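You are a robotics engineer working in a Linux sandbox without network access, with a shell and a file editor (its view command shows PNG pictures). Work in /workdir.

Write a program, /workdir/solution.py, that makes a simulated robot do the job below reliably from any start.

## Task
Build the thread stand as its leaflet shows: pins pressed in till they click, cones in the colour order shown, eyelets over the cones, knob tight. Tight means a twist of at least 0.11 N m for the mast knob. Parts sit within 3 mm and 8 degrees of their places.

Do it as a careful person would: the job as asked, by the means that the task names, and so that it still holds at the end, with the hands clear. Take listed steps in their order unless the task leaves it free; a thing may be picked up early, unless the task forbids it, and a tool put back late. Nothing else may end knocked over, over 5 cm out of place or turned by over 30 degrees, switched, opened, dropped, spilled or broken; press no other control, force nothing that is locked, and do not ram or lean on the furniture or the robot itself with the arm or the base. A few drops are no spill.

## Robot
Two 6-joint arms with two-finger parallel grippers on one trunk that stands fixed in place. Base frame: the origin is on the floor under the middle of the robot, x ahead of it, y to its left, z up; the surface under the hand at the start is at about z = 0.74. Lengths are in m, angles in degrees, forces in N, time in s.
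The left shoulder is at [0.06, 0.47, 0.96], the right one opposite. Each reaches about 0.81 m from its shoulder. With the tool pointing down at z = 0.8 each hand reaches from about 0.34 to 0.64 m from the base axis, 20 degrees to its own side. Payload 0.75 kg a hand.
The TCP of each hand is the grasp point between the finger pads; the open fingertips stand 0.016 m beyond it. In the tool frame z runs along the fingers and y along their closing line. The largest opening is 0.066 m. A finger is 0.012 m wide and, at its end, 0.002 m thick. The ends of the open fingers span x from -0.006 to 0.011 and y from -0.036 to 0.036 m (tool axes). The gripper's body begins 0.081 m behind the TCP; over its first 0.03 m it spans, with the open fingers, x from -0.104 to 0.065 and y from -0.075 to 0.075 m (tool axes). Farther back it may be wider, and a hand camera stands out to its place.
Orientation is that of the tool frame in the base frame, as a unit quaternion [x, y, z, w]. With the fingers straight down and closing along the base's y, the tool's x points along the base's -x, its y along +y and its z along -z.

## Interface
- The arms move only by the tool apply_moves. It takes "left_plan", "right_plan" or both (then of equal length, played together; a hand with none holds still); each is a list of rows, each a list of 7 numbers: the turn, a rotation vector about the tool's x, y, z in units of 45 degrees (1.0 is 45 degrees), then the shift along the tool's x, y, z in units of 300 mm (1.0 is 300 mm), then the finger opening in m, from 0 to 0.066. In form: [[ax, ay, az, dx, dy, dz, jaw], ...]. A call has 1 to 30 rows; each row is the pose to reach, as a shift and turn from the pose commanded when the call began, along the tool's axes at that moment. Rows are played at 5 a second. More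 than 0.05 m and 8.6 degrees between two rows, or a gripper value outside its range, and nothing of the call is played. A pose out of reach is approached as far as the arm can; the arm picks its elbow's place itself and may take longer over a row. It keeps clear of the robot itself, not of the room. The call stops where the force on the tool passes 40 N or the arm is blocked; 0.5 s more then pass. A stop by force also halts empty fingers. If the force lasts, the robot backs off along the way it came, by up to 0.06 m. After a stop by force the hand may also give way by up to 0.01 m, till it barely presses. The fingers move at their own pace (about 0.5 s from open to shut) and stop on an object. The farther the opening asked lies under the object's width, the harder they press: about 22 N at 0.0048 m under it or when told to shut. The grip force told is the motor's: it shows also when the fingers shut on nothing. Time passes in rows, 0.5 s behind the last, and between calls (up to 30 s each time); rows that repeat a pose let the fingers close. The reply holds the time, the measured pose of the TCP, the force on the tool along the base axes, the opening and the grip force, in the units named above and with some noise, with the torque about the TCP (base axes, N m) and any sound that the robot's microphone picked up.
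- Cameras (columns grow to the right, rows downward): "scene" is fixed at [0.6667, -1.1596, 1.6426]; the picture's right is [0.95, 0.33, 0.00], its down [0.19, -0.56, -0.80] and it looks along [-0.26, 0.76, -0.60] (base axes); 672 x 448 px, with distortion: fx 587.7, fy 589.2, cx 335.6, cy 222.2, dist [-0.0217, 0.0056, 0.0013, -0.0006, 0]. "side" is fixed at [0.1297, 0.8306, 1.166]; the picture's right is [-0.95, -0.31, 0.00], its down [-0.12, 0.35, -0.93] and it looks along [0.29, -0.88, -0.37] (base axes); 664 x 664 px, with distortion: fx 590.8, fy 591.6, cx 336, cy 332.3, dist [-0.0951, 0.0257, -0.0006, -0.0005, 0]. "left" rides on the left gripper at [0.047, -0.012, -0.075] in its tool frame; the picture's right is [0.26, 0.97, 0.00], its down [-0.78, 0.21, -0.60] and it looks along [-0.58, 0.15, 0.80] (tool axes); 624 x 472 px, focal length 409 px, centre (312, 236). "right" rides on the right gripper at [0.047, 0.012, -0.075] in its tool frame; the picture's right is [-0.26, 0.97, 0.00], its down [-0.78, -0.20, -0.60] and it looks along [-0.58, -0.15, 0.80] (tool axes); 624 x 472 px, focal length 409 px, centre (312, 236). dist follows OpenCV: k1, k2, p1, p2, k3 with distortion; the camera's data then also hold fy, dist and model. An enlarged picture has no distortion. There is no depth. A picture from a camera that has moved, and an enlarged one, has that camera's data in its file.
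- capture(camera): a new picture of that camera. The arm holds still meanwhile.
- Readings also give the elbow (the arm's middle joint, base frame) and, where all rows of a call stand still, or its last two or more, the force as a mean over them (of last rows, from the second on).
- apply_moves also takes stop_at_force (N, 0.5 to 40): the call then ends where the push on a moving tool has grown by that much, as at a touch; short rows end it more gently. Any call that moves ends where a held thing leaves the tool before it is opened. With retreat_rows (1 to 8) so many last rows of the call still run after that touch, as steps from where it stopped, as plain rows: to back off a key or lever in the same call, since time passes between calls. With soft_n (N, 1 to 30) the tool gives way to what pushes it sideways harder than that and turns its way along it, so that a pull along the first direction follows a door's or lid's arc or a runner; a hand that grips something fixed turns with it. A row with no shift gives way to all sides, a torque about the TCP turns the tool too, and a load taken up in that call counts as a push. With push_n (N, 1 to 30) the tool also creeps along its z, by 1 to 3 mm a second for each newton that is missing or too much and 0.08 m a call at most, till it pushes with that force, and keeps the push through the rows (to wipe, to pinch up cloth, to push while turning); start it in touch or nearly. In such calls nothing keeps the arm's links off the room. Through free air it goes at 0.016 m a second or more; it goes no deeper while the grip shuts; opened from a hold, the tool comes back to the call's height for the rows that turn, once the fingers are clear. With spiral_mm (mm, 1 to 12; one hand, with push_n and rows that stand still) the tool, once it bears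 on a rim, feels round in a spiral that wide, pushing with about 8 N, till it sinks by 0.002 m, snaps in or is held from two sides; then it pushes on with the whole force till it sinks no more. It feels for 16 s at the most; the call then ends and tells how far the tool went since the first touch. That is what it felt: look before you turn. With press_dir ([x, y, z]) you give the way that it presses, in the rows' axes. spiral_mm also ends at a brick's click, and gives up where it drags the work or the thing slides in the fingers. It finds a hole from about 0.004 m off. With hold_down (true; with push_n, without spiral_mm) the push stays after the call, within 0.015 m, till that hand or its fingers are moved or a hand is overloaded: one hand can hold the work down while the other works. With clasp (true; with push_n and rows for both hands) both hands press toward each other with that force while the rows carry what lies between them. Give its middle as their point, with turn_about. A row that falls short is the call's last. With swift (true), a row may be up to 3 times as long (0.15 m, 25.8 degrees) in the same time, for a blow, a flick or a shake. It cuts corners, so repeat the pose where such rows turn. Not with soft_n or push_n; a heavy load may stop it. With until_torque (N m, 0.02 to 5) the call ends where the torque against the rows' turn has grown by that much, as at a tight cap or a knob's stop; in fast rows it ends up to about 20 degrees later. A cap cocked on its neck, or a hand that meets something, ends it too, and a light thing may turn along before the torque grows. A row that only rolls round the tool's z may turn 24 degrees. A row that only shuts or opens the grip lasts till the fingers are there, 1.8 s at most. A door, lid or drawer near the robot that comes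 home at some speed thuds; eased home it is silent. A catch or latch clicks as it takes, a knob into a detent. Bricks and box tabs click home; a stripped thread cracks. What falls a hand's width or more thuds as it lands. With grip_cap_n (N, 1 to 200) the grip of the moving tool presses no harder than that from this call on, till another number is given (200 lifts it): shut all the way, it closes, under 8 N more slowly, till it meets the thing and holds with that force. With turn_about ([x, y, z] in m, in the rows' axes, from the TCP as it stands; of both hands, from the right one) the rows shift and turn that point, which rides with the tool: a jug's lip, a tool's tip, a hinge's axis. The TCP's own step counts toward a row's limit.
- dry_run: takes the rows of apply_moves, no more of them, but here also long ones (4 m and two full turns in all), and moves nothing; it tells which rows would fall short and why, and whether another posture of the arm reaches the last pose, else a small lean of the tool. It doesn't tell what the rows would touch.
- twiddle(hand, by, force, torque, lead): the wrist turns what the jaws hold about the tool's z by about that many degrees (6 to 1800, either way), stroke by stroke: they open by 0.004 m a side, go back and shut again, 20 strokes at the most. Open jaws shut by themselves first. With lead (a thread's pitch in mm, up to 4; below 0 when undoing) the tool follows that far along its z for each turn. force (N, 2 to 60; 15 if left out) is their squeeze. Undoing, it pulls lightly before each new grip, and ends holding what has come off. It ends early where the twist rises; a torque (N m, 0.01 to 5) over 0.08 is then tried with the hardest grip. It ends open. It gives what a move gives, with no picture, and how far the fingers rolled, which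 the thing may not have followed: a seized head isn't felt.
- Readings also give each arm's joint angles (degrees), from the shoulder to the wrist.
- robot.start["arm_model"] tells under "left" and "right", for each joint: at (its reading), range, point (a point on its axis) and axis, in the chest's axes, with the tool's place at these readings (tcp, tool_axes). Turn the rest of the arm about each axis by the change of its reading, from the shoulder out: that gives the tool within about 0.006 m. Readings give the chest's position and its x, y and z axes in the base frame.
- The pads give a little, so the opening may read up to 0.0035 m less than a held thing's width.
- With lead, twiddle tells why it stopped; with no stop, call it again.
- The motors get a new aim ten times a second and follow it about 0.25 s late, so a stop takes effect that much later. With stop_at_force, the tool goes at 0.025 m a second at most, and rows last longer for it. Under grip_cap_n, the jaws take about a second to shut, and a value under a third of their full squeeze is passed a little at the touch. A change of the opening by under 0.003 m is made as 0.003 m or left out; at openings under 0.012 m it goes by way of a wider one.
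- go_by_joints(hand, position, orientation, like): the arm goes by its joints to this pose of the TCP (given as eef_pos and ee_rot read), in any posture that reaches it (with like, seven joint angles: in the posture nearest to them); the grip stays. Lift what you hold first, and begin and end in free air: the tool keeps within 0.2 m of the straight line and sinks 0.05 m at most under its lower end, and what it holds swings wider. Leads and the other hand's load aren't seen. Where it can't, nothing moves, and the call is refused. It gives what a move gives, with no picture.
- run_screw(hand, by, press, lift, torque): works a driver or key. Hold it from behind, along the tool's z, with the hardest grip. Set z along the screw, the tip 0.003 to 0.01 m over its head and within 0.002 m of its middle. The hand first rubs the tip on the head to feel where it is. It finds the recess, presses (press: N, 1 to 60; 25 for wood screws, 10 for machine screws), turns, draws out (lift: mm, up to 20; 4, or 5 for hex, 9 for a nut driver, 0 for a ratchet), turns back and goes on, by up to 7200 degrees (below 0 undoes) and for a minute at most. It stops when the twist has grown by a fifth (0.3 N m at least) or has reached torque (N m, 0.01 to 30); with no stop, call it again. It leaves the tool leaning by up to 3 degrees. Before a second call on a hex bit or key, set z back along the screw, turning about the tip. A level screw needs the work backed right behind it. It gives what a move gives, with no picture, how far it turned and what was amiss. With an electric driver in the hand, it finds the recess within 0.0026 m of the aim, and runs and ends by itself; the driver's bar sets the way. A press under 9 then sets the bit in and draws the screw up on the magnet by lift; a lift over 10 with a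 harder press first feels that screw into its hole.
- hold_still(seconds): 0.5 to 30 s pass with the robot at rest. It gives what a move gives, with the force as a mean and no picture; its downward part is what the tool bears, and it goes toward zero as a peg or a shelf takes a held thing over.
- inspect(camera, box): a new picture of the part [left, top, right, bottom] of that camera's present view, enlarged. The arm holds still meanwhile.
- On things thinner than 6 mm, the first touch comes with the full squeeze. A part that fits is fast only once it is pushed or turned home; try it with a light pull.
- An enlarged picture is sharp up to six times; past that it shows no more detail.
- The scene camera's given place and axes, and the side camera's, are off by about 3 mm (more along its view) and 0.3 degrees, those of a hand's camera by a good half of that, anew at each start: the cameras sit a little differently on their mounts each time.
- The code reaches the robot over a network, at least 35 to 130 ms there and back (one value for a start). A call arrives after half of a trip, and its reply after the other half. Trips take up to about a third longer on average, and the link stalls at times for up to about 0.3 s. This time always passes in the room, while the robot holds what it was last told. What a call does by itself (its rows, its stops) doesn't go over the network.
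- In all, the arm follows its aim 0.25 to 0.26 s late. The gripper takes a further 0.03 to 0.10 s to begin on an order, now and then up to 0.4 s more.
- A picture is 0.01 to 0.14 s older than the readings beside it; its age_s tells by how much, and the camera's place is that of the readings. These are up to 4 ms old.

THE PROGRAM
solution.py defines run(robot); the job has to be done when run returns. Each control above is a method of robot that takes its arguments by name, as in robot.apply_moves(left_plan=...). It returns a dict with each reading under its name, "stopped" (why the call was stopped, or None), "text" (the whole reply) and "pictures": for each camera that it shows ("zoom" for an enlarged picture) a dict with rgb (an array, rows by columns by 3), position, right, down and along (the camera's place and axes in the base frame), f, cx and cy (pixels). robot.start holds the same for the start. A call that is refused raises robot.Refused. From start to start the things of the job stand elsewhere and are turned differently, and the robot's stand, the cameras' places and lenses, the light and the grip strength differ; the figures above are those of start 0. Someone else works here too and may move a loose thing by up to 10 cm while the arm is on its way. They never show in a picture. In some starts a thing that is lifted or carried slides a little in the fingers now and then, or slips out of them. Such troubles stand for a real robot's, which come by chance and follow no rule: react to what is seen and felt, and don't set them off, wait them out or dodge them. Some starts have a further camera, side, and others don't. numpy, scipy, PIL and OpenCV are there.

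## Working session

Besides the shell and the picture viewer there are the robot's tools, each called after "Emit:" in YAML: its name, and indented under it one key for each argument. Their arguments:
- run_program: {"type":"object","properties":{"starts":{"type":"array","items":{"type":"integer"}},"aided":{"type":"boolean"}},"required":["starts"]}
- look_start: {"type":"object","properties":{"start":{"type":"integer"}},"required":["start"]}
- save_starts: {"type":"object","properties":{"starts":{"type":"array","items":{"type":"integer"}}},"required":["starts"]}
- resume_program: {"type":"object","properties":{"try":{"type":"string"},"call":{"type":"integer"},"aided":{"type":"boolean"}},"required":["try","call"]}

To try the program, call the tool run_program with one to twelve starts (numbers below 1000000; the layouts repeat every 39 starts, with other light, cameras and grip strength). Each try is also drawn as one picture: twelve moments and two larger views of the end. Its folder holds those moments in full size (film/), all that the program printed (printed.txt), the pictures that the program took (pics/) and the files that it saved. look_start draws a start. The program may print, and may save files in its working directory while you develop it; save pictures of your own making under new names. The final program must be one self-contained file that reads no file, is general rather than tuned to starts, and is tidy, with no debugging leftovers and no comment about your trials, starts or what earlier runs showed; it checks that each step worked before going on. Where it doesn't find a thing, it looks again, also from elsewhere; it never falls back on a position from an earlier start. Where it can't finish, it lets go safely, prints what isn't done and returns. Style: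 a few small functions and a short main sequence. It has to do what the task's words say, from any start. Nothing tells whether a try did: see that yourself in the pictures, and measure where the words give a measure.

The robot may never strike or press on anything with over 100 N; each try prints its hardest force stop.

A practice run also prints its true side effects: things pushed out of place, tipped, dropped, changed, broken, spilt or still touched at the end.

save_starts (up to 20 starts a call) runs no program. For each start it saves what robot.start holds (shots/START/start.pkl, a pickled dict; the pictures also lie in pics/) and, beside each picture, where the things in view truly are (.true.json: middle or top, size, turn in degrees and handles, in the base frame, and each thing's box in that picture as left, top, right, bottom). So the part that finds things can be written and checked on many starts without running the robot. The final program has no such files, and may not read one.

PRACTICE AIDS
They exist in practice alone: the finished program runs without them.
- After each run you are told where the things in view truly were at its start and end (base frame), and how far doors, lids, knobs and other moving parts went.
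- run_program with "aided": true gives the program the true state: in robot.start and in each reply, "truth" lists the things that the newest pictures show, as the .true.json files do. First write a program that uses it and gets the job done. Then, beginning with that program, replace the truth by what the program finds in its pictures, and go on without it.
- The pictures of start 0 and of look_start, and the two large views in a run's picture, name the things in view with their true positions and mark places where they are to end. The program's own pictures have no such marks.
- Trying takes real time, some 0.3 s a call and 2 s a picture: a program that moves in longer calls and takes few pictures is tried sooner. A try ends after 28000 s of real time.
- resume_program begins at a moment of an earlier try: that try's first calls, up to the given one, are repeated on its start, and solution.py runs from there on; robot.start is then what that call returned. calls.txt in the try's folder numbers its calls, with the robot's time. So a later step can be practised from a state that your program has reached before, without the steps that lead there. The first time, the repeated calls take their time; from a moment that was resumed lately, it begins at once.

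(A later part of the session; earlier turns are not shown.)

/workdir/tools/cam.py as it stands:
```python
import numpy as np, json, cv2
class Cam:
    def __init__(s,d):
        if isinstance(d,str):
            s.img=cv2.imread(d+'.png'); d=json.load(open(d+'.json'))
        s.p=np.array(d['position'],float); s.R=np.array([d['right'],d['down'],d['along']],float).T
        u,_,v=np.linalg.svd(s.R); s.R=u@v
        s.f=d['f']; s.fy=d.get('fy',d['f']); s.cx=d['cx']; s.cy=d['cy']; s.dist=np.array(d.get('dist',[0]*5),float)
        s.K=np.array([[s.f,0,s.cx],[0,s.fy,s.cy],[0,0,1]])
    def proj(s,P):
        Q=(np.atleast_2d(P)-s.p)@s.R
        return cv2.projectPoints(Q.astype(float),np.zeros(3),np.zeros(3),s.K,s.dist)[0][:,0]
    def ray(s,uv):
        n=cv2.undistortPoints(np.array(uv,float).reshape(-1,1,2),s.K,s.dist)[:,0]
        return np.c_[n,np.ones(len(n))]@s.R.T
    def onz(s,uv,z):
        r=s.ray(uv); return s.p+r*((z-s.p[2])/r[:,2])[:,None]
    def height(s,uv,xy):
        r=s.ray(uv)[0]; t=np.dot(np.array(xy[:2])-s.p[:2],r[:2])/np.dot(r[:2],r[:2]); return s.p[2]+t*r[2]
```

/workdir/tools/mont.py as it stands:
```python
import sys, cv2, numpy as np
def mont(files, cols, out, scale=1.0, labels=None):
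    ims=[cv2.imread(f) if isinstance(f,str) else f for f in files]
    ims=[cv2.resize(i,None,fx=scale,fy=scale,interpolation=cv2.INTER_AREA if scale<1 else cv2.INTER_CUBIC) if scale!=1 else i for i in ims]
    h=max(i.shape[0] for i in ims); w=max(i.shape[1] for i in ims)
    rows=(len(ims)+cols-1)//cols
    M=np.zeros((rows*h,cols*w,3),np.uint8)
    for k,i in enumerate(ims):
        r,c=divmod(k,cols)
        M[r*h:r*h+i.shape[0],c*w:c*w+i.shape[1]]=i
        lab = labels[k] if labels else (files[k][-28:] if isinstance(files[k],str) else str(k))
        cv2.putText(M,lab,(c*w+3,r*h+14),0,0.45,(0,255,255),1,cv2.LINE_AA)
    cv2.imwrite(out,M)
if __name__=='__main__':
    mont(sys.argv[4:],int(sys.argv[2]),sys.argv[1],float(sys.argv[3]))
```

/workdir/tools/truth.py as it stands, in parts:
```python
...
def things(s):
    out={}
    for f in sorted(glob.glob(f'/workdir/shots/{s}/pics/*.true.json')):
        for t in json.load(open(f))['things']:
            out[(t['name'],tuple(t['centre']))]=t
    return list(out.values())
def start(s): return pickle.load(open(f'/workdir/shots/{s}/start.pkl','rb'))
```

View /workdir/view/a.png

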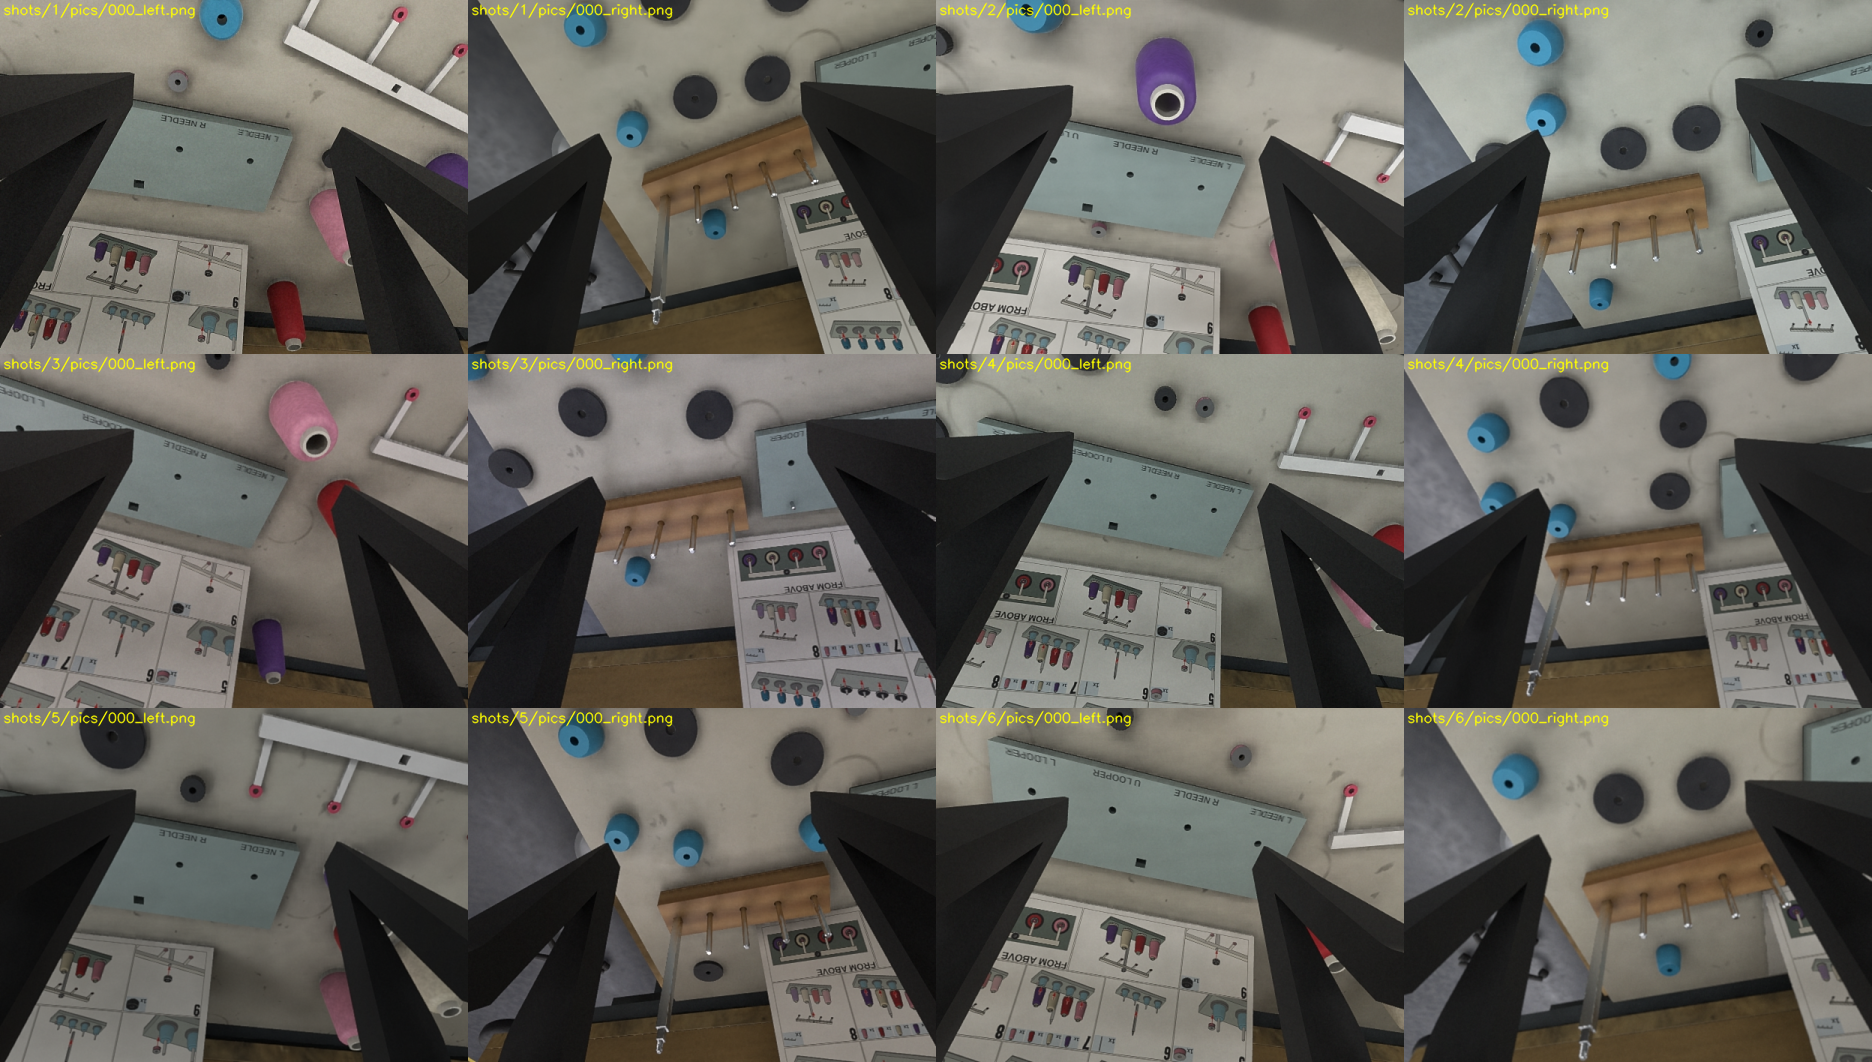

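```bash
cd /workdir; python3 - <<'E'
import sys; sys.path.insert(0,'tools')
from cam import *; from truth import *
import numpy as np
S={'L':np.array([.06,.47]),'R':np.array([.06,-.47])}
ims=[]
for s in range(39):
    T=things(s)
    pin=[t for t in T if t['name']=='spool pin'][0]; yaw=np.radians(pin['yaw']+90)
    R=np.array([[np.cos(yaw),-np.sin(yaw)],[np.sin(yaw),np.cos(yaw)]])
    o=np.array(pin['centre'][:2])
    W=lambda p:o+R@(np.array(p)-[.585,-.14])
    holes=[W((.495,y)) for y in (.214,.128,.042,-.044)]; sq=W((.555,.085)); peg=W((.555,-.044))
    d=lambda p,a:np.linalg.norm(np.array(p[:2])-S[a])
    far={}
    for t in T: far.setdefault(t['name'],[]).append(min(d(t['centre'],'L'),d(t['centre'],'R')))
    print(s,'holesL',[round(d(h,'L'),2) for h in holes[:3]],'R',[round(d(h,'R'),2) for h in holes[1:]],'sq %.2f %.2f peg %.2f %.2f'%(d(sq,'L'),d(sq,'R'),d(peg,'L'),d(peg,'R')),' '.join('%s %.2f-%.2f'%(k[:6],min(v),max(v)) for k,v in far.items() if k!='mast').replace('np.float64',''))
    im=np.full((330,260,3),255,np.uint8)
    P=lambda p:(int(130-p[1]*200),int(200-p[0]*200))
    for a in S: cv2.circle(im,P(S[a]),120,(200,200,200),1); cv2.circle(im,P(S[a]),150,(230,230,230),1)
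    cv2.polylines(im,[np.array([P(W(q)) for q in ((.453,.256),(.453,-.086),(.575,-.086),(.575,.256))])],True,(0,120,0),1)
    for h in holes+[sq,peg]: cv2.circle(im,P(h),1,(0,0,0),-1)
    for t in T:
        col={'felt pad':(0,0,0),'cone holder':(255,120,0),'overlock cone':(200,0,200),'wound bobbin':(0,0,255)}.get(t['name'],(0,140,255))
        if t['name']=='guide bar':
            a=np.radians(t['yaw']); u=np.array([np.cos(a),np.sin(a)]); v=np.array([-u[1],u[0]]); c=np.array(t['centre'][:2])
            cv2.polylines(im,[np.array([P(c+i*.14*u+j*.038*v) for i,j in((1,1),(1,-1),(-1,-1),(-1,1))])],True,col,1)
        else: cv2.circle(im,P(t['centre']),max(2,int(t['size'][0]*100)),col,-1)
    ims.append(im[30:200])
from mont import mont
mont(ims,7,'view/a.png')
E
```

```text
0 holesL [np.float64(0.53), np.float64(0.6), np.float64(0.67)] R [np.float64(0.56), np.float64(0.49), np.float64(0.43)] sq 0.67 0.57 peg 0.77 0.48 felt p 0.19-0.56 cone h 0.14-0.34 overlo 0.31-0.53 guide  0.28-0.28 wound  0.46-0.46 spool  0.46-0.46
1 holesL [np.float64(0.48), np.float64(0.55), np.float64(0.61)] R [np.float64(0.67), np.float64(0.61), np.float64(0.55)] sq 0.62 0.68 peg 0.72 0.60 felt p 0.32-0.48 cone h 0.28-0.62 overlo 0.41-0.72 guide  0.33-0.33 wound  0.54-0.54 spool  0.57-0.57
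2 holesL [np.float64(0.6), np.float64(0.66), np.float64(0.73)] R [np.float64(0.58), np.float64(0.51), np.float64(0.46)] sq 0.73 0.59 peg 0.83 0.51 felt p 0.30-0.41 cone h 0.24-0.63 overlo 0.52-0.67 guide  0.33-0.33 wound  0.65-0.65 spool  0.49-0.49
3 holesL [np.float64(0.52), np.float64(0.58), np.float64(0.65)] R [np.float64(0.64), np.float64(0.57), np.float64(0.51)] sq 0.65 0.64 peg 0.76 0.56 felt p 0.34-0.48 cone h 0.25-0.59 overlo 0.44-0.73 guide  0.30-0.30 wound  0.42-0.42 spool  0.54-0.54
4 holesL [np.float64(0.5), np.float64(0.55), np.float64(0.61)] R [np.float64(0.74), np.float64(0.67), np.float64(0.61)] sq 0.63 0.74 peg 0.71 0.65 felt p 0.35-0.53 cone h 0.32-0.46 overlo 0.42-0.53 guide  0.30-0.30 wound  0.44-0.44 spool  0.62-0.62
5 holesL [np.float64(0.56), np.float64(0.62), np.float64(0.68)] R [np.float64(0.66), np.float64(0.6), np.float64(0.54)] sq 0.69 0.67 peg 0.79 0.59 felt p 0.29-0.70 cone h 0.26-0.50 overlo 0.48-0.64 guide  0.40-0.40 wound  0.42-0.42 spool  0.57-0.57
6 holesL [np.float64(0.49), np.float64(0.55), np.float64(0.61)] R [np.float64(0.67), np.float64(0.6), np.float64(0.54)] sq 0.62 0.67 peg 0.72 0.58 felt p 0.28-0.43 cone h 0.24-0.64 overlo 0.48-0.62 guide  0.30-0.30 wound  0.47-0.47 spool  0.55-0.55
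7 holesL [np.float64(0.43), np.float64(0.51), np.float64(0.59)] R [np.float64(0.56), np.float64(0.5), np.float64(0.44)] sq 0.58 0.57 peg 0.69 0.48 felt p 0.25-0.64 cone h 0.19-0.38 overlo 0.25-0.59 guide  0.31-0.31 wound  0.59-0.59 spool  0.46-0.46
8 holesL [np.float64(0.57), np.float64(0.62), np.float64(0.68)] R [np.float64(0.69), np.float64(0.62), np.float64(0.56)] sq 0.69 0.69 peg 0.78 0.60 felt p 0.34-0.66 cone h 0.25-0.50 overlo 0.41-0.56 guide  0.36-0.36 wound  0.53-0.53 spool  0.58-0.58
9 holesL [np.float64(0.57), np.float64(0.62), np.float64(0.68)] R [np.float64(0.67), np.float64(0.61), np.float64(0.55)] sq 0.69 0.68 peg 0.79 0.60 felt p 0.33-0.52 cone h 0.31-0.68 overlo 0.33-0.60 guide  0.39-0.39 wound  0.37-0.37 spool  0.57-0.57
10 holesL [np.float64(0.56), np.float64(0.62), np.float64(0.68)] R [np.float64(0.66), np.float64(0.6), np.float64(0.54)] sq 0.69 0.67 peg 0.79 0.59 felt p 0.31-0.68 cone h 0.29-0.52 overlo 0.43-0.54 guide  0.35-0.35 wound  0.33-0.33 spool  0.57-0.57
11 holesL [np.float64(0.52), np.float64(0.57), np.float64(0.63)] R [np.float64(0.71), np.float64(0.64), np.float64(0.58)] sq 0.64 0.72 peg 0.73 0.63 felt p 0.42-0.72 cone h 0.28-0.54 overlo 0.45-0.56 guide  0.31-0.31 wound  0.65-0.65 spool  0.60-0.60
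12 holesL [np.float64(0.53), np.float64(0.59), np.float64(0.65)] R [np.float64(0.67), np.float64(0.61), np.float64(0.55)] sq 0.66 0.68 peg 0.76 0.60 felt p 0.35-0.48 cone h 0.33-0.66 overlo 0.41-0.59 guide  0.34-0.34 wound  0.70-0.70 spool  0.58-0.58
13 holesL [np.float64(0.56), np.float64(0.62), np.float64(0.68)] R [np.float64(0.66), np.float64(0.6), np.float64(0.54)] sq 0.69 0.67 peg 0.79 0.59 felt p 0.39-0.65 cone h 0.28-0.55 overlo 0.40-0.63 guide  0.32-0.32 wound  0.36-0.36 spool  0.57-0.57
14 holesL [np.float64(0.44), np.float64(0.48), np.float64(0.54)] R [np.float64(0.75), np.float64(0.68), np.float64(0.61)] sq 0.56 0.75 peg 0.64 0.65 felt p 0.37-0.61 cone h 0.30-0.67 overlo 0.39-0.58 guide  0.28-0.28 wound  0.49-0.49 spool  0.61-0.61
15 holesL [np.float64(0.47), np.float64(0.53), np.float64(0.6)] R [np.float64(0.65), np.float64(0.59), np.float64(0.52)] sq 0.60 0.66 peg 0.71 0.57 felt p 0.31-0.69 cone h 0.24-0.42 overlo 0.43-0.56 guide  0.34-0.34 wound  0.33-0.33 spool  0.54-0.54
16 holesL [np.float64(0.56), np.float64(0.62), np.float64(0.69)] R [np.float64(0.59), np.float64(0.53), np.float64(0.47)] sq 0.70 0.60 peg 0.80 0.52 felt p 0.28-0.62 cone h 0.21-0.44 overlo 0.42-0.67 guide  0.36-0.36 wound  0.62-0.62 spool  0.51-0.51
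17 holesL [np.float64(0.46), np.float64(0.51), np.float64(0.58)] R [np.float64(0.71), np.float64(0.64), np.float64(0.57)] sq 0.59 0.71 peg 0.68 0.62 felt p 0.32-0.49 cone h 0.23-0.43 overlo 0.39-0.61 guide  0.29-0.29 wound  0.50-0.50 spool  0.58-0.58
18 holesL [np.float64(0.56), np.float64(0.62), np.float64(0.68)] R [np.float64(0.66), np.float64(0.6), np.float64(0.54)] sq 0.69 0.67 peg 0.79 0.59 felt p 0.40-0.67 cone h 0.29-0.46 overlo 0.38-0.68 guide  0.42-0.42 wound  0.56-0.56 spool  0.57-0.57
19 holesL [np.float64(0.49), np.float64(0.55), np.float64(0.61)] R [np.float64(0.67), np.float64(0.6), np.float64(0.54)] sq 0.62 0.67 peg 0.72 0.58 felt p 0.33-0.64 cone h 0.30-0.59 overlo 0.45-0.66 guide  0.26-0.26 wound  0.64-0.64 spool  0.55-0.55
20 holesL [np.float64(0.55), np.float64(0.62), np.float64(0.69)] R [np.float64(0.61), np.float64(0.55), np.float64(0.5)] sq 0.69 0.62 peg 0.80 0.55 felt p 0.39-0.63 cone h 0.25-0.74 overlo 0.42-0.55 guide  0.33-0.33 wound  0.51-0.51 spool  0.55-0.55
21 holesL [np.float64(0.47), np.float64(0.53), np.float64(0.6)] R [np.float64(0.67), np.float64(0.6), np.float64(0.54)] sq 0.61 0.67 peg 0.70 0.58 felt p 0.36-0.44 cone h 0.23-0.66 overlo 0.33-0.50 guide  0.28-0.28 wound  0.51-0.51 spool  0.55-0.55
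22 holesL [np.float64(0.56), np.float64(0.62), np.float64(0.68)] R [np.float64(0.67), np.float64(0.6), np.float64(0.55)] sq 0.69 0.68 peg 0.78 0.60 felt p 0.40-0.47 cone h 0.34-0.73 overlo 0.46-0.63 guide  0.37-0.37 wound  0.50-0.50 spool  0.58-0.58
23 holesL [np.float64(0.5), np.float64(0.55), np.float64(0.61)] R [np.float64(0.69), np.float64(0.62), np.float64(0.56)] sq 0.63 0.69 peg 0.72 0.60 felt p 0.39-0.47 cone h 0.29-0.72 overlo 0.35-0.71 guide  0.32-0.32 wound  0.71-0.71 spool  0.57-0.57
24 holesL [np.float64(0.53), np.float64(0.59), np.float64(0.65)] R [np.float64(0.63), np.float64(0.56), np.float64(0.5)] sq 0.66 0.63 peg 0.76 0.55 felt p 0.24-0.42 cone h 0.34-0.65 overlo 0.38-0.59 guide  0.36-0.36 wound  0.66-0.66 spool  0.52-0.52
25 holesL [np.float64(0.48), np.float64(0.54), np.float64(0.61)] R [np.float64(0.66), np.float64(0.59), np.float64(0.53)] sq 0.61 0.66 peg 0.71 0.57 felt p 0.31-0.59 cone h 0.21-0.56 overlo 0.36-0.47 guide  0.27-0.27 wound  0.43-0.43 spool  0.54-0.54
26 holesL [np.float64(0.46), np.float64(0.51), np.float64(0.58)] R [np.float64(0.71), np.float64(0.64), np.float64(0.57)] sq 0.59 0.71 peg 0.68 0.62 felt p 0.26-0.63 cone h 0.38-0.47 overlo 0.41-0.64 guide  0.29-0.29 wound  0.54-0.54 spool  0.58-0.58
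27 holesL [np.float64(0.56), np.float64(0.64), np.float64(0.72)] R [np.float64(0.56), np.float64(0.52), np.float64(0.49)] sq 0.70 0.59 peg 0.82 0.55 felt p 0.44-0.56 cone h 0.28-0.48 overlo 0.41-0.66 guide  0.33-0.33 wound  0.49-0.49 spool  0.56-0.56
28 holesL [np.float64(0.57), np.float64(0.62), np.float64(0.68)] R [np.float64(0.75), np.float64(0.68), np.float64(0.62)] sq 0.69 0.76 peg 0.78 0.67 felt p 0.42-0.52 cone h 0.43-0.56 overlo 0.44-0.68 guide  0.35-0.35 wound  0.57-0.57 spool  0.65-0.65
29 holesL [np.float64(0.57), np.float64(0.62), np.float64(0.68)] R [np.float64(0.69), np.float64(0.63), np.float64(0.57)] sq 0.69 0.70 peg 0.78 0.62 felt p 0.32-0.45 cone h 0.32-0.52 overlo 0.46-0.65 guide  0.36-0.36 wound  0.52-0.52 spool  0.60-0.60
30 holesL [np.float64(0.49), np.float64(0.55), np.float64(0.61)] R [np.float64(0.67), np.float64(0.6), np.float64(0.54)] sq 0.62 0.67 peg 0.72 0.58 felt p 0.34-0.46 cone h 0.30-0.59 overlo 0.38-0.52 guide  0.30-0.30 wound  0.41-0.41 spool  0.55-0.55
31 holesL [np.float64(0.5), np.float64(0.56), np.float64(0.61)] R [np.float64(0.69), np.float64(0.62), np.float64(0.56)] sq 0.63 0.69 peg 0.72 0.60 felt p 0.30-0.65 cone h 0.23-0.47 overlo 0.35-0.47 guide  0.31-0.31 wound  0.50-0.50 spool  0.56-0.56
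32 holesL [np.float64(0.59), np.float64(0.66), np.float64(0.72)] R [np.float64(0.63), np.float64(0.58), np.float64(0.53)] sq 0.73 0.65 peg 0.83 0.58 felt p 0.35-0.67 cone h 0.26-0.47 overlo 0.40-0.64 guide  0.35-0.35 wound  0.48-0.48 spool  0.57-0.57
33 holesL [np.float64(0.53), np.float64(0.59), np.float64(0.65)] R [np.float64(0.7), np.float64(0.63), np.float64(0.57)] sq 0.66 0.71 peg 0.75 0.62 felt p 0.33-0.50 cone h 0.25-0.66 overlo 0.46-0.63 guide  0.35-0.35 wound  0.54-0.54 spool  0.59-0.59
34 holesL [np.float64(0.45), np.float64(0.5), np.float64(0.56)] R [np.float64(0.73), np.float64(0.66), np.float64(0.59)] sq 0.57 0.73 peg 0.66 0.63 felt p 0.41-0.50 cone h 0.34-0.68 overlo 0.36-0.59 guide  0.27-0.27 wound  0.48-0.48 spool  0.59-0.59
35 holesL [np.float64(0.52), np.float64(0.57), np.float64(0.62)] R [np.float64(0.74), np.float64(0.67), np.float64(0.6)] sq 0.64 0.74 peg 0.73 0.65 felt p 0.31-0.69 cone h 0.37-0.47 overlo 0.39-0.60 guide  0.32-0.32 wound  0.48-0.48 spool  0.61-0.61
36 holesL [np.float64(0.49), np.float64(0.55), np.float64(0.62)] R [np.float64(0.66), np.float64(0.59), np.float64(0.53)] sq 0.63 0.66 peg 0.73 0.57 felt p 0.36-0.63 cone h 0.26-0.63 overlo 0.38-0.65 guide  0.28-0.28 wound  0.41-0.41 spool  0.55-0.55
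37 holesL [np.float64(0.5), np.float64(0.55), np.float64(0.61)] R [np.float64(0.74), np.float64(0.67), np.float64(0.61)] sq 0.63 0.74 peg 0.71 0.65 felt p 0.38-0.53 cone h 0.28-0.73 overlo 0.40-0.64 guide  0.29-0.29 wound  0.52-0.52 spool  0.62-0.62
38 holesL [np.float64(0.52), np.float64(0.56), np.float64(0.61)] R [np.float64(0.77), np.float64(0.7), np.float64(0.63)] sq 0.63 0.77 peg 0.71 0.67 felt p 0.40-0.57 cone h 0.52-0.69 overlo 0.49-0.72 guide  0.34-0.34 wound  0.48-0.48 spool  0.63-0.63
```

View /workdir/view/a.png

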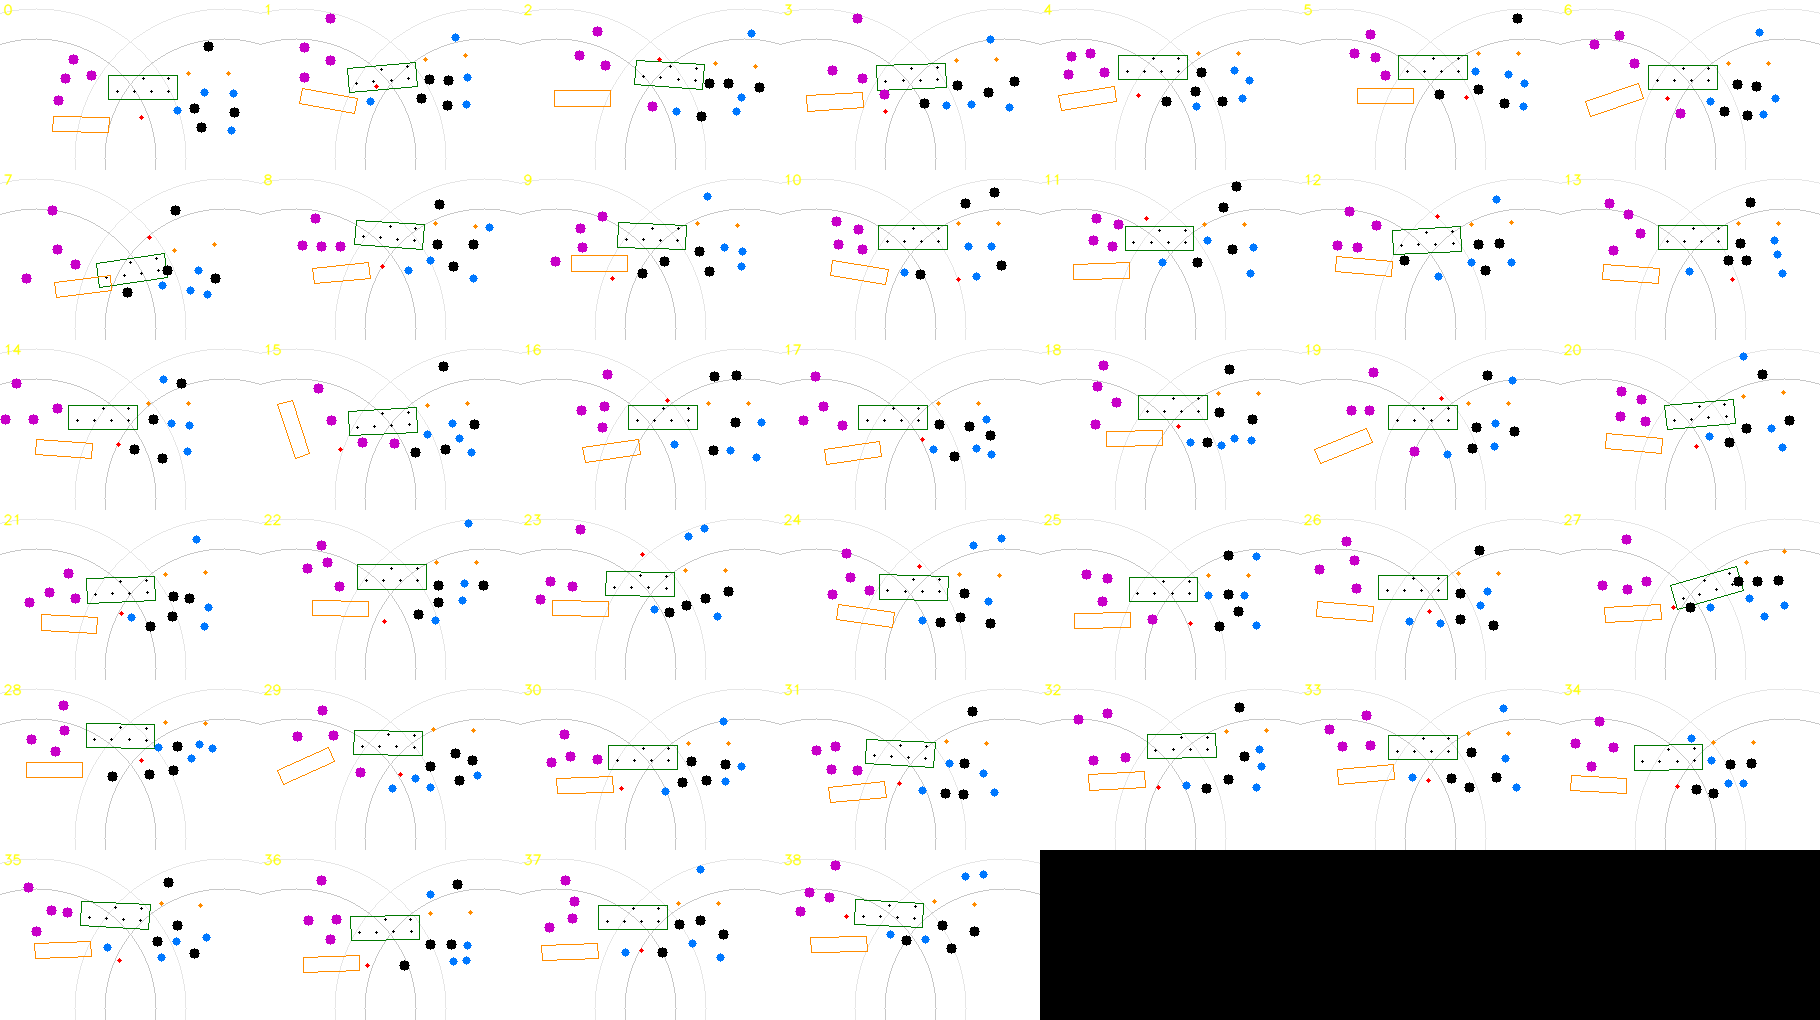

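```bash
cd /workdir; cat > tools/kin.py <<'E'
import numpy as np
from scipy.spatial.transform import Rotation as Rot
D=np.pi/180
SH={'left':np.array([.06,.47,.96]),'right':np.array([.06,-.47,.96])}
SG={'left':-1,'right':1}
L1,L2,L3,A0=np.hypot(.3,.06),.3,.2,np.arctan2(.06,.3)
LO=np.array([-175,-104,2,-175,-105,-175])*D; HI=np.array([175,70,178,175,126,175])*D
def Rz(a): c,s=np.cos(a),np.sin(a); return np.array([[c,-s,0],[s,c,0],[0,0,1]])
def Ry(a): c,s=np.cos(a),np.sin(a); return np.array([[c,0,s],[0,1,0],[-s,0,c]])
def Rx(a): c,s=np.cos(a),np.sin(a); return np.array([[1,0,0],[0,c,-s],[0,s,c]])
def fk(h,q):
    s=SG[h]; R0=Rz(s*q[0]); e=SH[h]+R0@Ry(q[1]+A0)[:,2]*L1; F=R0@Ry(q[1]+q[2]); w=e+F[:,2]*L2
    R=F@Rz(s*q[3])@Ry(q[4])@Rz(s*q[5]); return w+R[:,2]*L3,R,e,w
def ik(h,p,R,flip=False):
    s=SG[h]; w=p-R[:,2]*L3-SH[h]; az=np.arctan2(w[1],w[0]); r=np.hypot(w[0],w[1]); d=np.hypot(r,w[2])
    c=(d*d-L1*L1-L2*L2)/(2*L1*L2)
    if abs(c)>1: return None
    b=np.arccos(c); a=np.arctan2(r,w[2])-np.arctan2(L2*np.sin(b),L1+L2*np.cos(b))
    M=(Rz(az)@Ry(a+b)).T@R; q5=np.arccos(np.clip(M[2,2],-1,1)); q4=np.arctan2(M[1,2],M[0,2]); q6=np.arctan2(M[2,1],-M[2,0])
    if flip: q4,q5,q6=(q4+2*np.pi)%(2*np.pi)-np.pi,-q5,(q6+2*np.pi)%(2*np.pi)-np.pi
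    return np.array([s*az,a-A0,b+A0,s*q4,q5,s*q6])
def joints(r,h): return np.delete(np.array(r[h+'_joint angles']),2)*D
def pose(r,h): return np.array(r[h+'_eef_pos']),Rot.from_quat(r[h+'_ee_rot']).as_matrix()
def tool(az,tilt,roll=0): return Rz(az*D)@Ry((180-tilt)*D)@Rz(roll*D)
E
python3 - <<'E'
import sys; sys.path.insert(0,'tools')
from cam import *; from truth import *; from kin import *
np.set_printoptions(precision=4,suppress=True,linewidth=150)
for s in range(0,40,4):
    d=start(s)
    for h in('left','right'):
        p,R=pose(d,h); q=np.delete(np.array(d['arm_model'][h]['at']),2)*D; p2,R2,e,w=fk(h,q)
        c=Cam(d['pictures'][h])
        print(s,h,(p2-p)*1000,Rot.from_matrix(R.T@R2).as_rotvec()/D,'cam',R.T@(c.p-p),Rot.from_matrix(R.T@c.R).as_rotvec()/D,c.f,d['pictures'][h]['rgb'].shape)
E
cat > solution.py <<'E'
import sys, os, time, pickle
print(os.getcwd(), os.path.exists('/workdir/tools/kin.py'))
sys.path.insert(0,'/workdir/tools')
from kin import *
np.set_printoptions(precision=4,suppress=True,linewidth=150)
def run(robot):
    print(dir(robot))
    t=time.time()
    r=robot.apply_moves(left_plan=[[0,0,0,0,0,-.1,.066]])
    print(time.time()-t, r.keys(), r['pictures'].keys()); print(r['text'])
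    t=time.time(); r=robot.capture(camera='left'); print(time.time()-t, r.keys(), r['pictures'].keys()); print(r['text'])
    t=time.time(); r=robot.dry_run(left_plan=[[0,0,0,-1,0,0,.066],[0,0,0,-2,0,0,.066]]); print(time.time()-t, r.keys()); print(r['text'])
    t=time.time(); r=robot.go_by_joints(hand='left',position=[.33,.45,.95],orientation=list(Rot.from_matrix(tool(0,0)).as_quat())); print(time.time()-t, r.keys()); print(r['text'])
    t=time.time(); r=robot.hold_still(seconds=5); print(time.time()-t, r.keys()); print(r['text'])
    t=time.time(); r=robot.go_by_joints(hand='right',position=[.40,-.2,.95],orientation=list(Rot.from_matrix(tool(0,0)).as_quat())); print(time.time()-t, r.keys()); print(r['text'])
    for rows in range(2):
        t=time.time(); r=robot.apply_moves(left_plan=[[0,0,0,0,0,-.01*k,.066] for k in range(30)]if rows else [[0,0,0,0,0,0,.066]]*30); print(time.time()-t); print(r['text'])
E
```

```text
0 left [-0.0315 -0.2749 -0.6014] [ 0.0307  0.0735 -0.0361] cam [ 0.048  -0.0126 -0.0758] [-31.1791 -24.0045  72.4361] 408.7 (472, 624, 3)
0 right [ 0.2709 -0.0272 -0.0596] [ 0.063   0.0376 -0.1052] cam [ 0.0473  0.013  -0.0756] [-25.7183 -33.441  100.807 ] 408.7 (472, 624, 3)
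4 left [ 0.3389 -0.2955 -0.2657] [0.0669 0.0116 0.0089] cam [ 0.0476 -0.0128 -0.0759] [-31.1454 -24.0504  72.3483] 408.7 (472, 624, 3)
4 right [ 0.2685  0.5673 -0.3391] [-0.025  -0.0032  0.011 ] cam [ 0.0473  0.0132 -0.0756] [-25.7506 -33.4328 100.8252] 408.7 (472, 624, 3)
8 left [ 0.2145 -0.3148 -0.4537] [0.001  0.0097 0.1017] cam [ 0.0477 -0.0129 -0.0756] [-31.1731 -24.1054  72.4681] 408.7 (472, 624, 3)
8 right [ 0.3997  0.4193 -0.2961] [-0.0031  0.0964 -0.0948] cam [ 0.0471  0.0131 -0.0756] [-25.6715 -33.3871 100.7433] 408.7 (472, 624, 3)
12 left [ 0.2241 -0.4326 -0.6604] [0.0546 0.0099 0.0646] cam [ 0.0476 -0.0129 -0.0755] [-31.1571 -24.0212  72.3764] 408.7 (472, 624, 3)
12 right [ 0.3131  0.1955 -0.245 ] [ 0.0285 -0.0035 -0.0473] cam [ 0.0475  0.0129 -0.0756] [-25.7571 -33.3792 100.729 ] 408.7 (472, 624, 3)
16 left [ 0.2174 -0.3759 -0.5282] [ 0.0984  0.0355 -0.0485] cam [ 0.046  -0.0122 -0.0758] [-31.0902 -24.0934  72.3148] 408.7 (472, 624, 3)
16 right [ 0.3258  0.4392 -0.0678] [0.0025 0.0091 0.0043] cam [ 0.047   0.0122 -0.0758] [-25.6767 -33.4661 100.8234] 408.7 (472, 624, 3)
20 left [-0.1369  0.0296 -0.6377] [-0.0632  0.0376 -0.0552] cam [ 0.0461 -0.0123 -0.0757] [-31.2076 -23.8704  72.3298] 408.7 (472, 624, 3)
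20 right [ 0.5279  0.2382 -0.2269] [ 0.0151 -0.0138  0.014 ] cam [ 0.0473  0.012  -0.0757] [-25.6824 -33.398  100.7961] 408.7 (472, 624, 3)
24 left [ 0.3257 -0.3036 -0.4812] [-0.0449  0.0656  0.0021] cam [ 0.0464 -0.0135 -0.0758] [-31.1448 -23.9504  72.4147] 408.7 (472, 624, 3)
24 right [ 0.4814  0.068  -0.3136] [-0.0382 -0.0403  0.0097] cam [ 0.0476  0.0121 -0.0757] [-25.7126 -33.4238 100.8384] 408.7 (472, 624, 3)
28 left [ 0.2968 -0.2955 -0.4403] [-0.0034  0.0831  0.0405] cam [ 0.0476 -0.0133 -0.076 ] [-31.1153 -24.0147  72.5038] 408.7 (472, 624, 3)
28 right [ 0.2894  0.2509 -0.3942] [-0.0458  0.085  -0.0499] cam [ 0.0474  0.0128 -0.0755] [-25.6508 -33.358  100.8965] 408.7 (472, 624, 3)
32 left [-0.0318 -0.2241 -0.8184] [-0.0084  0.0937  0.0942] cam [ 0.0474 -0.0133 -0.0754] [-31.1763 -23.8287  72.4817] 408.7 (472, 624, 3)
32 right [ 0.4528 -0.0219 -0.0924] [ 0.0842 -0.0452 -0.0885] cam [ 0.0477  0.0126 -0.0757] [-25.7175 -33.3331 100.6957] 408.7 (472, 624, 3)
36 left [-0.0213 -0.287  -0.5889] [-0.101   0.0186  0.0022] cam [ 0.0466 -0.0128 -0.0757] [-31.2629 -23.7715  72.5169] 408.7 (472, 624, 3)
36 right [ 0.6696  0.1854 -0.46  ] [-0.0876  0.0819  0.0124] cam [ 0.0469  0.012  -0.0757] [-25.632  -33.1133 100.9951] 408.7 (472, 624, 3)
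```

Emit:
run_program:
  starts: [4]

```text
start 4: the program ran to its end; ended at 23 s after 8 calls; force stops 0; side effects: none; picture: runs/004_start4/film.png
truly, at the start (base frame, m): felt pad middle [0.394, -0.128, 0.744], turned -2.0 degrees; cone holder middle [0.357, -0.364, 0.759], turned 176.0 degrees; overlock cone middle [0.57, 0.494, 0.795], turned 160.0 degrees; felt pad middle [0.486, -0.156, 0.744], turned -103.0 degrees; cone holder middle [0.499, -0.321, 0.759], turned -17.0 degrees; overlock cone middle [0.479, 0.507, 0.795], turned 115.0 degrees; felt pad middle [0.341, 0.017, 0.744], turned 157.0 degrees; cone holder middle [0.448, -0.397, 0.759], turned -106.0 degrees; overlock cone middle [0.584, 0.396, 0.795], turned -32.0 degrees; felt pad middle [0.343, -0.264, 0.744], turned -21.0 degrees; cone holder middle [0.318, -0.132, 0.759], turned 64.0 degrees; overlock cone middle [0.488, 0.326, 0.795], turned 96.0 degrees; mast middle [0.584, -0.34, 0.856], turned -90.0 degrees; guide bar middle [0.357, 0.411, 0.746], turned -81.0 degrees; wound bobbin middle [0.371, 0.159, 0.745], turned 111.0 degrees; spool pin middle [0.585, -0.14, 0.795], turned -90.0 degrees
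truly, at the end (base frame, m): felt pad middle [0.394, -0.128, 0.744], turned -2.0 degrees; cone holder middle [0.357, -0.364, 0.759], turned 176.0 degrees; overlock cone middle [0.57, 0.494, 0.795], turned 160.0 degrees; felt pad middle [0.486, -0.156, 0.744], turned -103.0 degrees; cone holder middle [0.499, -0.321, 0.759], turned -17.0 degrees; overlock cone middle [0.479, 0.507, 0.795], turned 115.0 degrees; felt pad middle [0.341, 0.017, 0.744], turned 157.0 degrees; cone holder middle [0.448, -0.397, 0.759], turned -106.0 degrees; overlock cone middle [0.584, 0.396, 0.795], turned -32.0 degrees; felt pad middle [0.343, -0.264, 0.744], turned -21.0 degrees; cone holder middle [0.318, -0.132, 0.759], turned 64.0 degrees; overlock cone middle [0.488, 0.326, 0.795], turned 96.0 degrees; mast middle [0.584, -0.34, 0.856], turned -90.0 degrees; guide bar middle [0.357, 0.411, 0.746], turned -81.0 degrees; wound bobbin middle [0.371, 0.159, 0.745], turned 111.0 degrees; spool pin middle [0.585, -0.14, 0.795], turned -90.0 degrees
ment', 'right_finger_gap', 'right_finger_force', 'right_joint angles', 'right_elbow', 'chest position', 'chest axes', 'pictures'])
time_s: 10.1
left_eef_pos: [0.3285, 0.4489, 0.945]
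left_ee_rot: [0.0, 1.0, 0.001, -0.009]
left_contact_force: [3.8, -1.3, -0.2]
left_moment: [-0.02, 0.05, 0.08]
left_finger_gap: 0.0659
left_finger_force: 0.1
left_joint angles: [4.5, -11.5, 0.0, 125.3, 0.0, 67.3, 4.5]
left_elbow: [0.059, 0.47, 1.2661]
right_eef_pos: [0.3988, -0.2003, 0.9477]
right_ee_rot: [0.004, 1.0, -0.003, -0.004]
right_contact_force: [0.9, 0.2, 2.3]
right_moment: [0.0, 0.06, -0.09]
right_finger_gap: 0.0659
right_finger_force: 0.1
right_joint angles: [38.5, 17.3, 0.0, 88.3, 0.0, 74.9, 38.8]
right_elbow: [0.174, -0.3791, 1.229]
chest position: [0.0002, -0.0, 0.9598]
chest axes: [[1.0, 0.0, 0.0], [0.0, 1.0, 0.0], [0.0, 0.0, 1.0]]
4.700621604919434
time_s: 16.7
left_eef_pos: [0.3281, 0.4491, 0.9448]
left_ee_rot: [0.0, 1.0, 0.001, -0.009]
left_contact_force: [3.1, -1.4, -1.1]
left_mean force: [3.33, -0.93, -0.11]
left_moment: [0.0, 0.02, 0.07]
left_finger_gap: 0.0659
left_finger_force: 0.1
left_joint angles: [4.5, -11.6, 0.0, 125.4, -0.1, 67.3, 4.5]
left_elbow: [0.058, 0.4701, 1.2661]
right_eef_pos: [0.3986, -0.2006, 0.9451]
right_ee_rot: [0.003, 1.0, -0.003, -0.005]
right_contact_force: [0.4, 0.9, 1.7]
right_mean force: [0.32, 0.58, 1.89]
right_moment: [-0.03, 0.01, -0.05]
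right_finger_gap: 0.0659
right_finger_force: 0.1
right_joint angles: [38.5, 17.5, 0.0, 88.6, 0.0, 74.7, 38.7]
right_elbow: [0.1749, -0.378, 1.228]
left joints allow a turn about the tool's z of: [180.0, -170.0]
chest position: [0.0002, -0.0, 0.9598]
chest axes: [[1.0, 0.0, 0.0], [0.0, 1.0, 0.0], [0.0, 0.0, 1.0]]
4.9473137855529785
time_s: 23.3
left_eef_pos: [0.3272, 0.4501, 1.0273]
left_ee_rot: [0.0, 1.0, 0.002, -0.016]
left_contact_force: [-1.2, 0.3, -3.0]
left_moment: [0.0, -0.05, 0.05]
left_finger_gap: 0.0659
left_finger_force: 0.0
left_joint angles: [4.3, -15.6, 0.0, 112.9, -0.1, 84.6, 4.2]
left_elbow: [0.0371, 0.4721, 1.2651]
right_eef_pos: [0.3983, -0.2009, 0.9441]
right_ee_rot: [0.003, 1.0, -0.004, -0.006]
right_contact_force: [-0.2, 0.4, 1.7]
right_moment: [-0.01, 0.04, -0.06]
right_finger_gap: 0.0659
right_finger_force: 0.0
right_joint angles: [38.5, 17.6, 0.0, 88.7, 0.0, 74.6, 38.7]
right_elbow: [0.1749, -0.378, 1.228]
left joints allow a turn about the tool's z of: [180.0, -170.0]
chest position: [0.0002, -0.0, 0.9598]
chest axes: [[1.0, 0.0, 0.0], [0.0, 1.0, 0.0], [0.0, 0.0, 1.0]]
```

```bash
cd /workdir; head -c 5200 runs/004_start4/printed.txt | cut -c1-420 | grep -v -E "^(right_|chest)"; cat runs/004_start4/calls.txt; ls runs/004_start4/pics
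```

```text
/workdir/runs/004_start4 True
['Refused', '__class__', '__delattr__', '__dict__', '__dir__', '__doc__', '__eq__', '__firstlineno__', '__format__', '__ge__', '__getattr__', '__getattribute__', '__getstate__', '__gt__', '__hash__', '__init__', '__init_subclass__', '__le__', '__lt__', '__module__', '__ne__', '__new__', '__reduce__', '__reduce_ex__', '__repr__', '__setattr__', '__sizeof__', '__static_attributes__', '__str__', '__subclasshook__', '__w
0.7158422470092773 dict_keys(['stopped', 'text', 'time_s', 'left_eef_pos', 'left_ee_rot', 'left_contact_force', 'left_moment', 'left_finger_gap', 'left_finger_force', 'left_joint angles', 'left_elbow', 'right_eef_pos', 'right_ee_rot', 'right_contact_force', 'right_moment', 'right_finger_gap', 'right_finger_force', 'right_joint angles', 'right_elbow', "left joints allow a turn about the tool's z of", 'chest position',
time_s: 0.8
left_eef_pos: [0.3395, 0.0927, 1.0723]
left_ee_rot: [0.003, 1.0, 0.009, -0.007]
left_contact_force: [-5.2, 7.8, -4.2]
left_moment: [0.02, -0.05, 0.08]
left_finger_gap: 0.0659
left_finger_force: 0.1
left_joint angles: [53.4, 25.1, 0.0, 52.3, 0.1, 103.9, 53.1]
left_elbow: [0.168, 0.324, 1.206]
left joints allow a turn about the tool's z of: [220.0, -120.0]
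0.5185084342956543 dict_keys(['stopped', 'text', 'taken', 'pictures']) dict_keys(['left'])
taken
0.19332623481750488 dict_keys(['stopped', 'text', 'left hand would fall short', 'pictures'])
left hand would fall short: row 1, 2 (row 1: the arm is stretched; short by 0.235 m and 0.0 degrees; no clear posture reaches the last pose from here)
1.7885587215423584 dict_keys(['stopped', 'text', 'time_s', 'left_eef_pos', 'left_ee_rot', 'left_contact_force', 'left_moment', 'left_finger_gap', 'left_finger_force', 'left_joint angles', 'left_elbow', 'right_eef_pos', 'right_ee_rot', 'right_contact_force', 'right_moment', 'right_finger_gap', 'right_finger_force', 'right_joint angles', 'right_elbow', 'chest position', 'chest axes', 'pictures'])
time_s: 3.3
left_eef_pos: [0.3296, 0.4488, 0.9456]
left_ee_rot: [0.0, 1.0, 0.001, -0.009]
left_contact_force: [5.3, -1.2, 0.0]
left_moment: [0.01, 0.06, 0.07]
left_finger_gap: 0.0659
left_finger_force: 0.1
left_joint angles: [4.6, -11.4, 0.0, 125.1, 0.0, 67.3, 4.6]
left_elbow: [0.059, 0.47, 1.2661]
3.9847898483276367 dict_keys(['stopped', 'text', 'time_s', 'left_eef_pos', 'left_ee_rot', 'left_contact_force', 'left_mean force', 'left_moment', 'left_finger_gap', 'left_finger_force', 'left_joint angles', 'left_elbow', 'right_eef_pos', 'right_ee_rot', 'right_contact_force', 'right_mean force', 'right_moment', 'right_finger_gap', 'right_finger_force', 'right_joint angles', 'right_elbow', 'chest position', 'chest axe
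time_s: 8.9
left_eef_pos: [0.3286, 0.4489, 0.9451]
left_ee_rot: [0.0, 1.0, 0.001, -0.009]
left_contact_force: [4.0, -1.6, 0.9]
left_mean force: [4.25, -1.1, 0.37]
left_moment: [0.0, 0.01, 0.06]
left_finger_gap: 0.0659
left_finger_force: 0.0
left_joint angles: [4.5, -11.5, 0.0, 125.3, 0.0, 67.3, 4.5]
left_elbow: [0.059, 0.47, 1.2661]
1.220982551574707 dict_keys(['stopped', 'text', 'time_s', 'left_eef_pos', 'left_ee_rot', 'left_contact_force', 'left_moment', 'left_finger_gap', 'left_finger_force', 'left_joint angles', 'left_elbow', 'right_eef_pos', 'right_ee_rot', 'right_contact_force', 'right_moment', 'right_finger_gap', 'right_finger_force', 'right_joint angles', 'right_elbow', 'chest position', 'chest axes', 'pictures'])
time_s: 10.1
left_eef_pos: [0.3285, 0.4489, 0.945]
left_ee_rot: [0.0, 1.0, 0.001, -0.009]
left_contact_force: [3.8, -1.3, -0.2]
left_moment: [-0.02, 0.05, 0.08]
left_finger_gap: 0.0659
left_finger_force: 0.1
left_joint angles: [4.5, -11.5, 0.0, 125.3, 0.0, 67.3, 4.5]
left_elbow: [0.059, 0.47, 1.2661]
1 0.8 s apply_moves
2 0.9 s capture
3 1.1 s dry_run
4 3.3 s go_by_joints
5 8.9 s hold_still
6 10.1 s go_by_joints
7 16.7 s apply_moves
8 23.3 s apply_moves
000_left.json
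000_left.png
000_right.json
000_right.png
000_scene.json
000_scene.png
000_side.json
000_side.png
002_left.json
002_left.png
```

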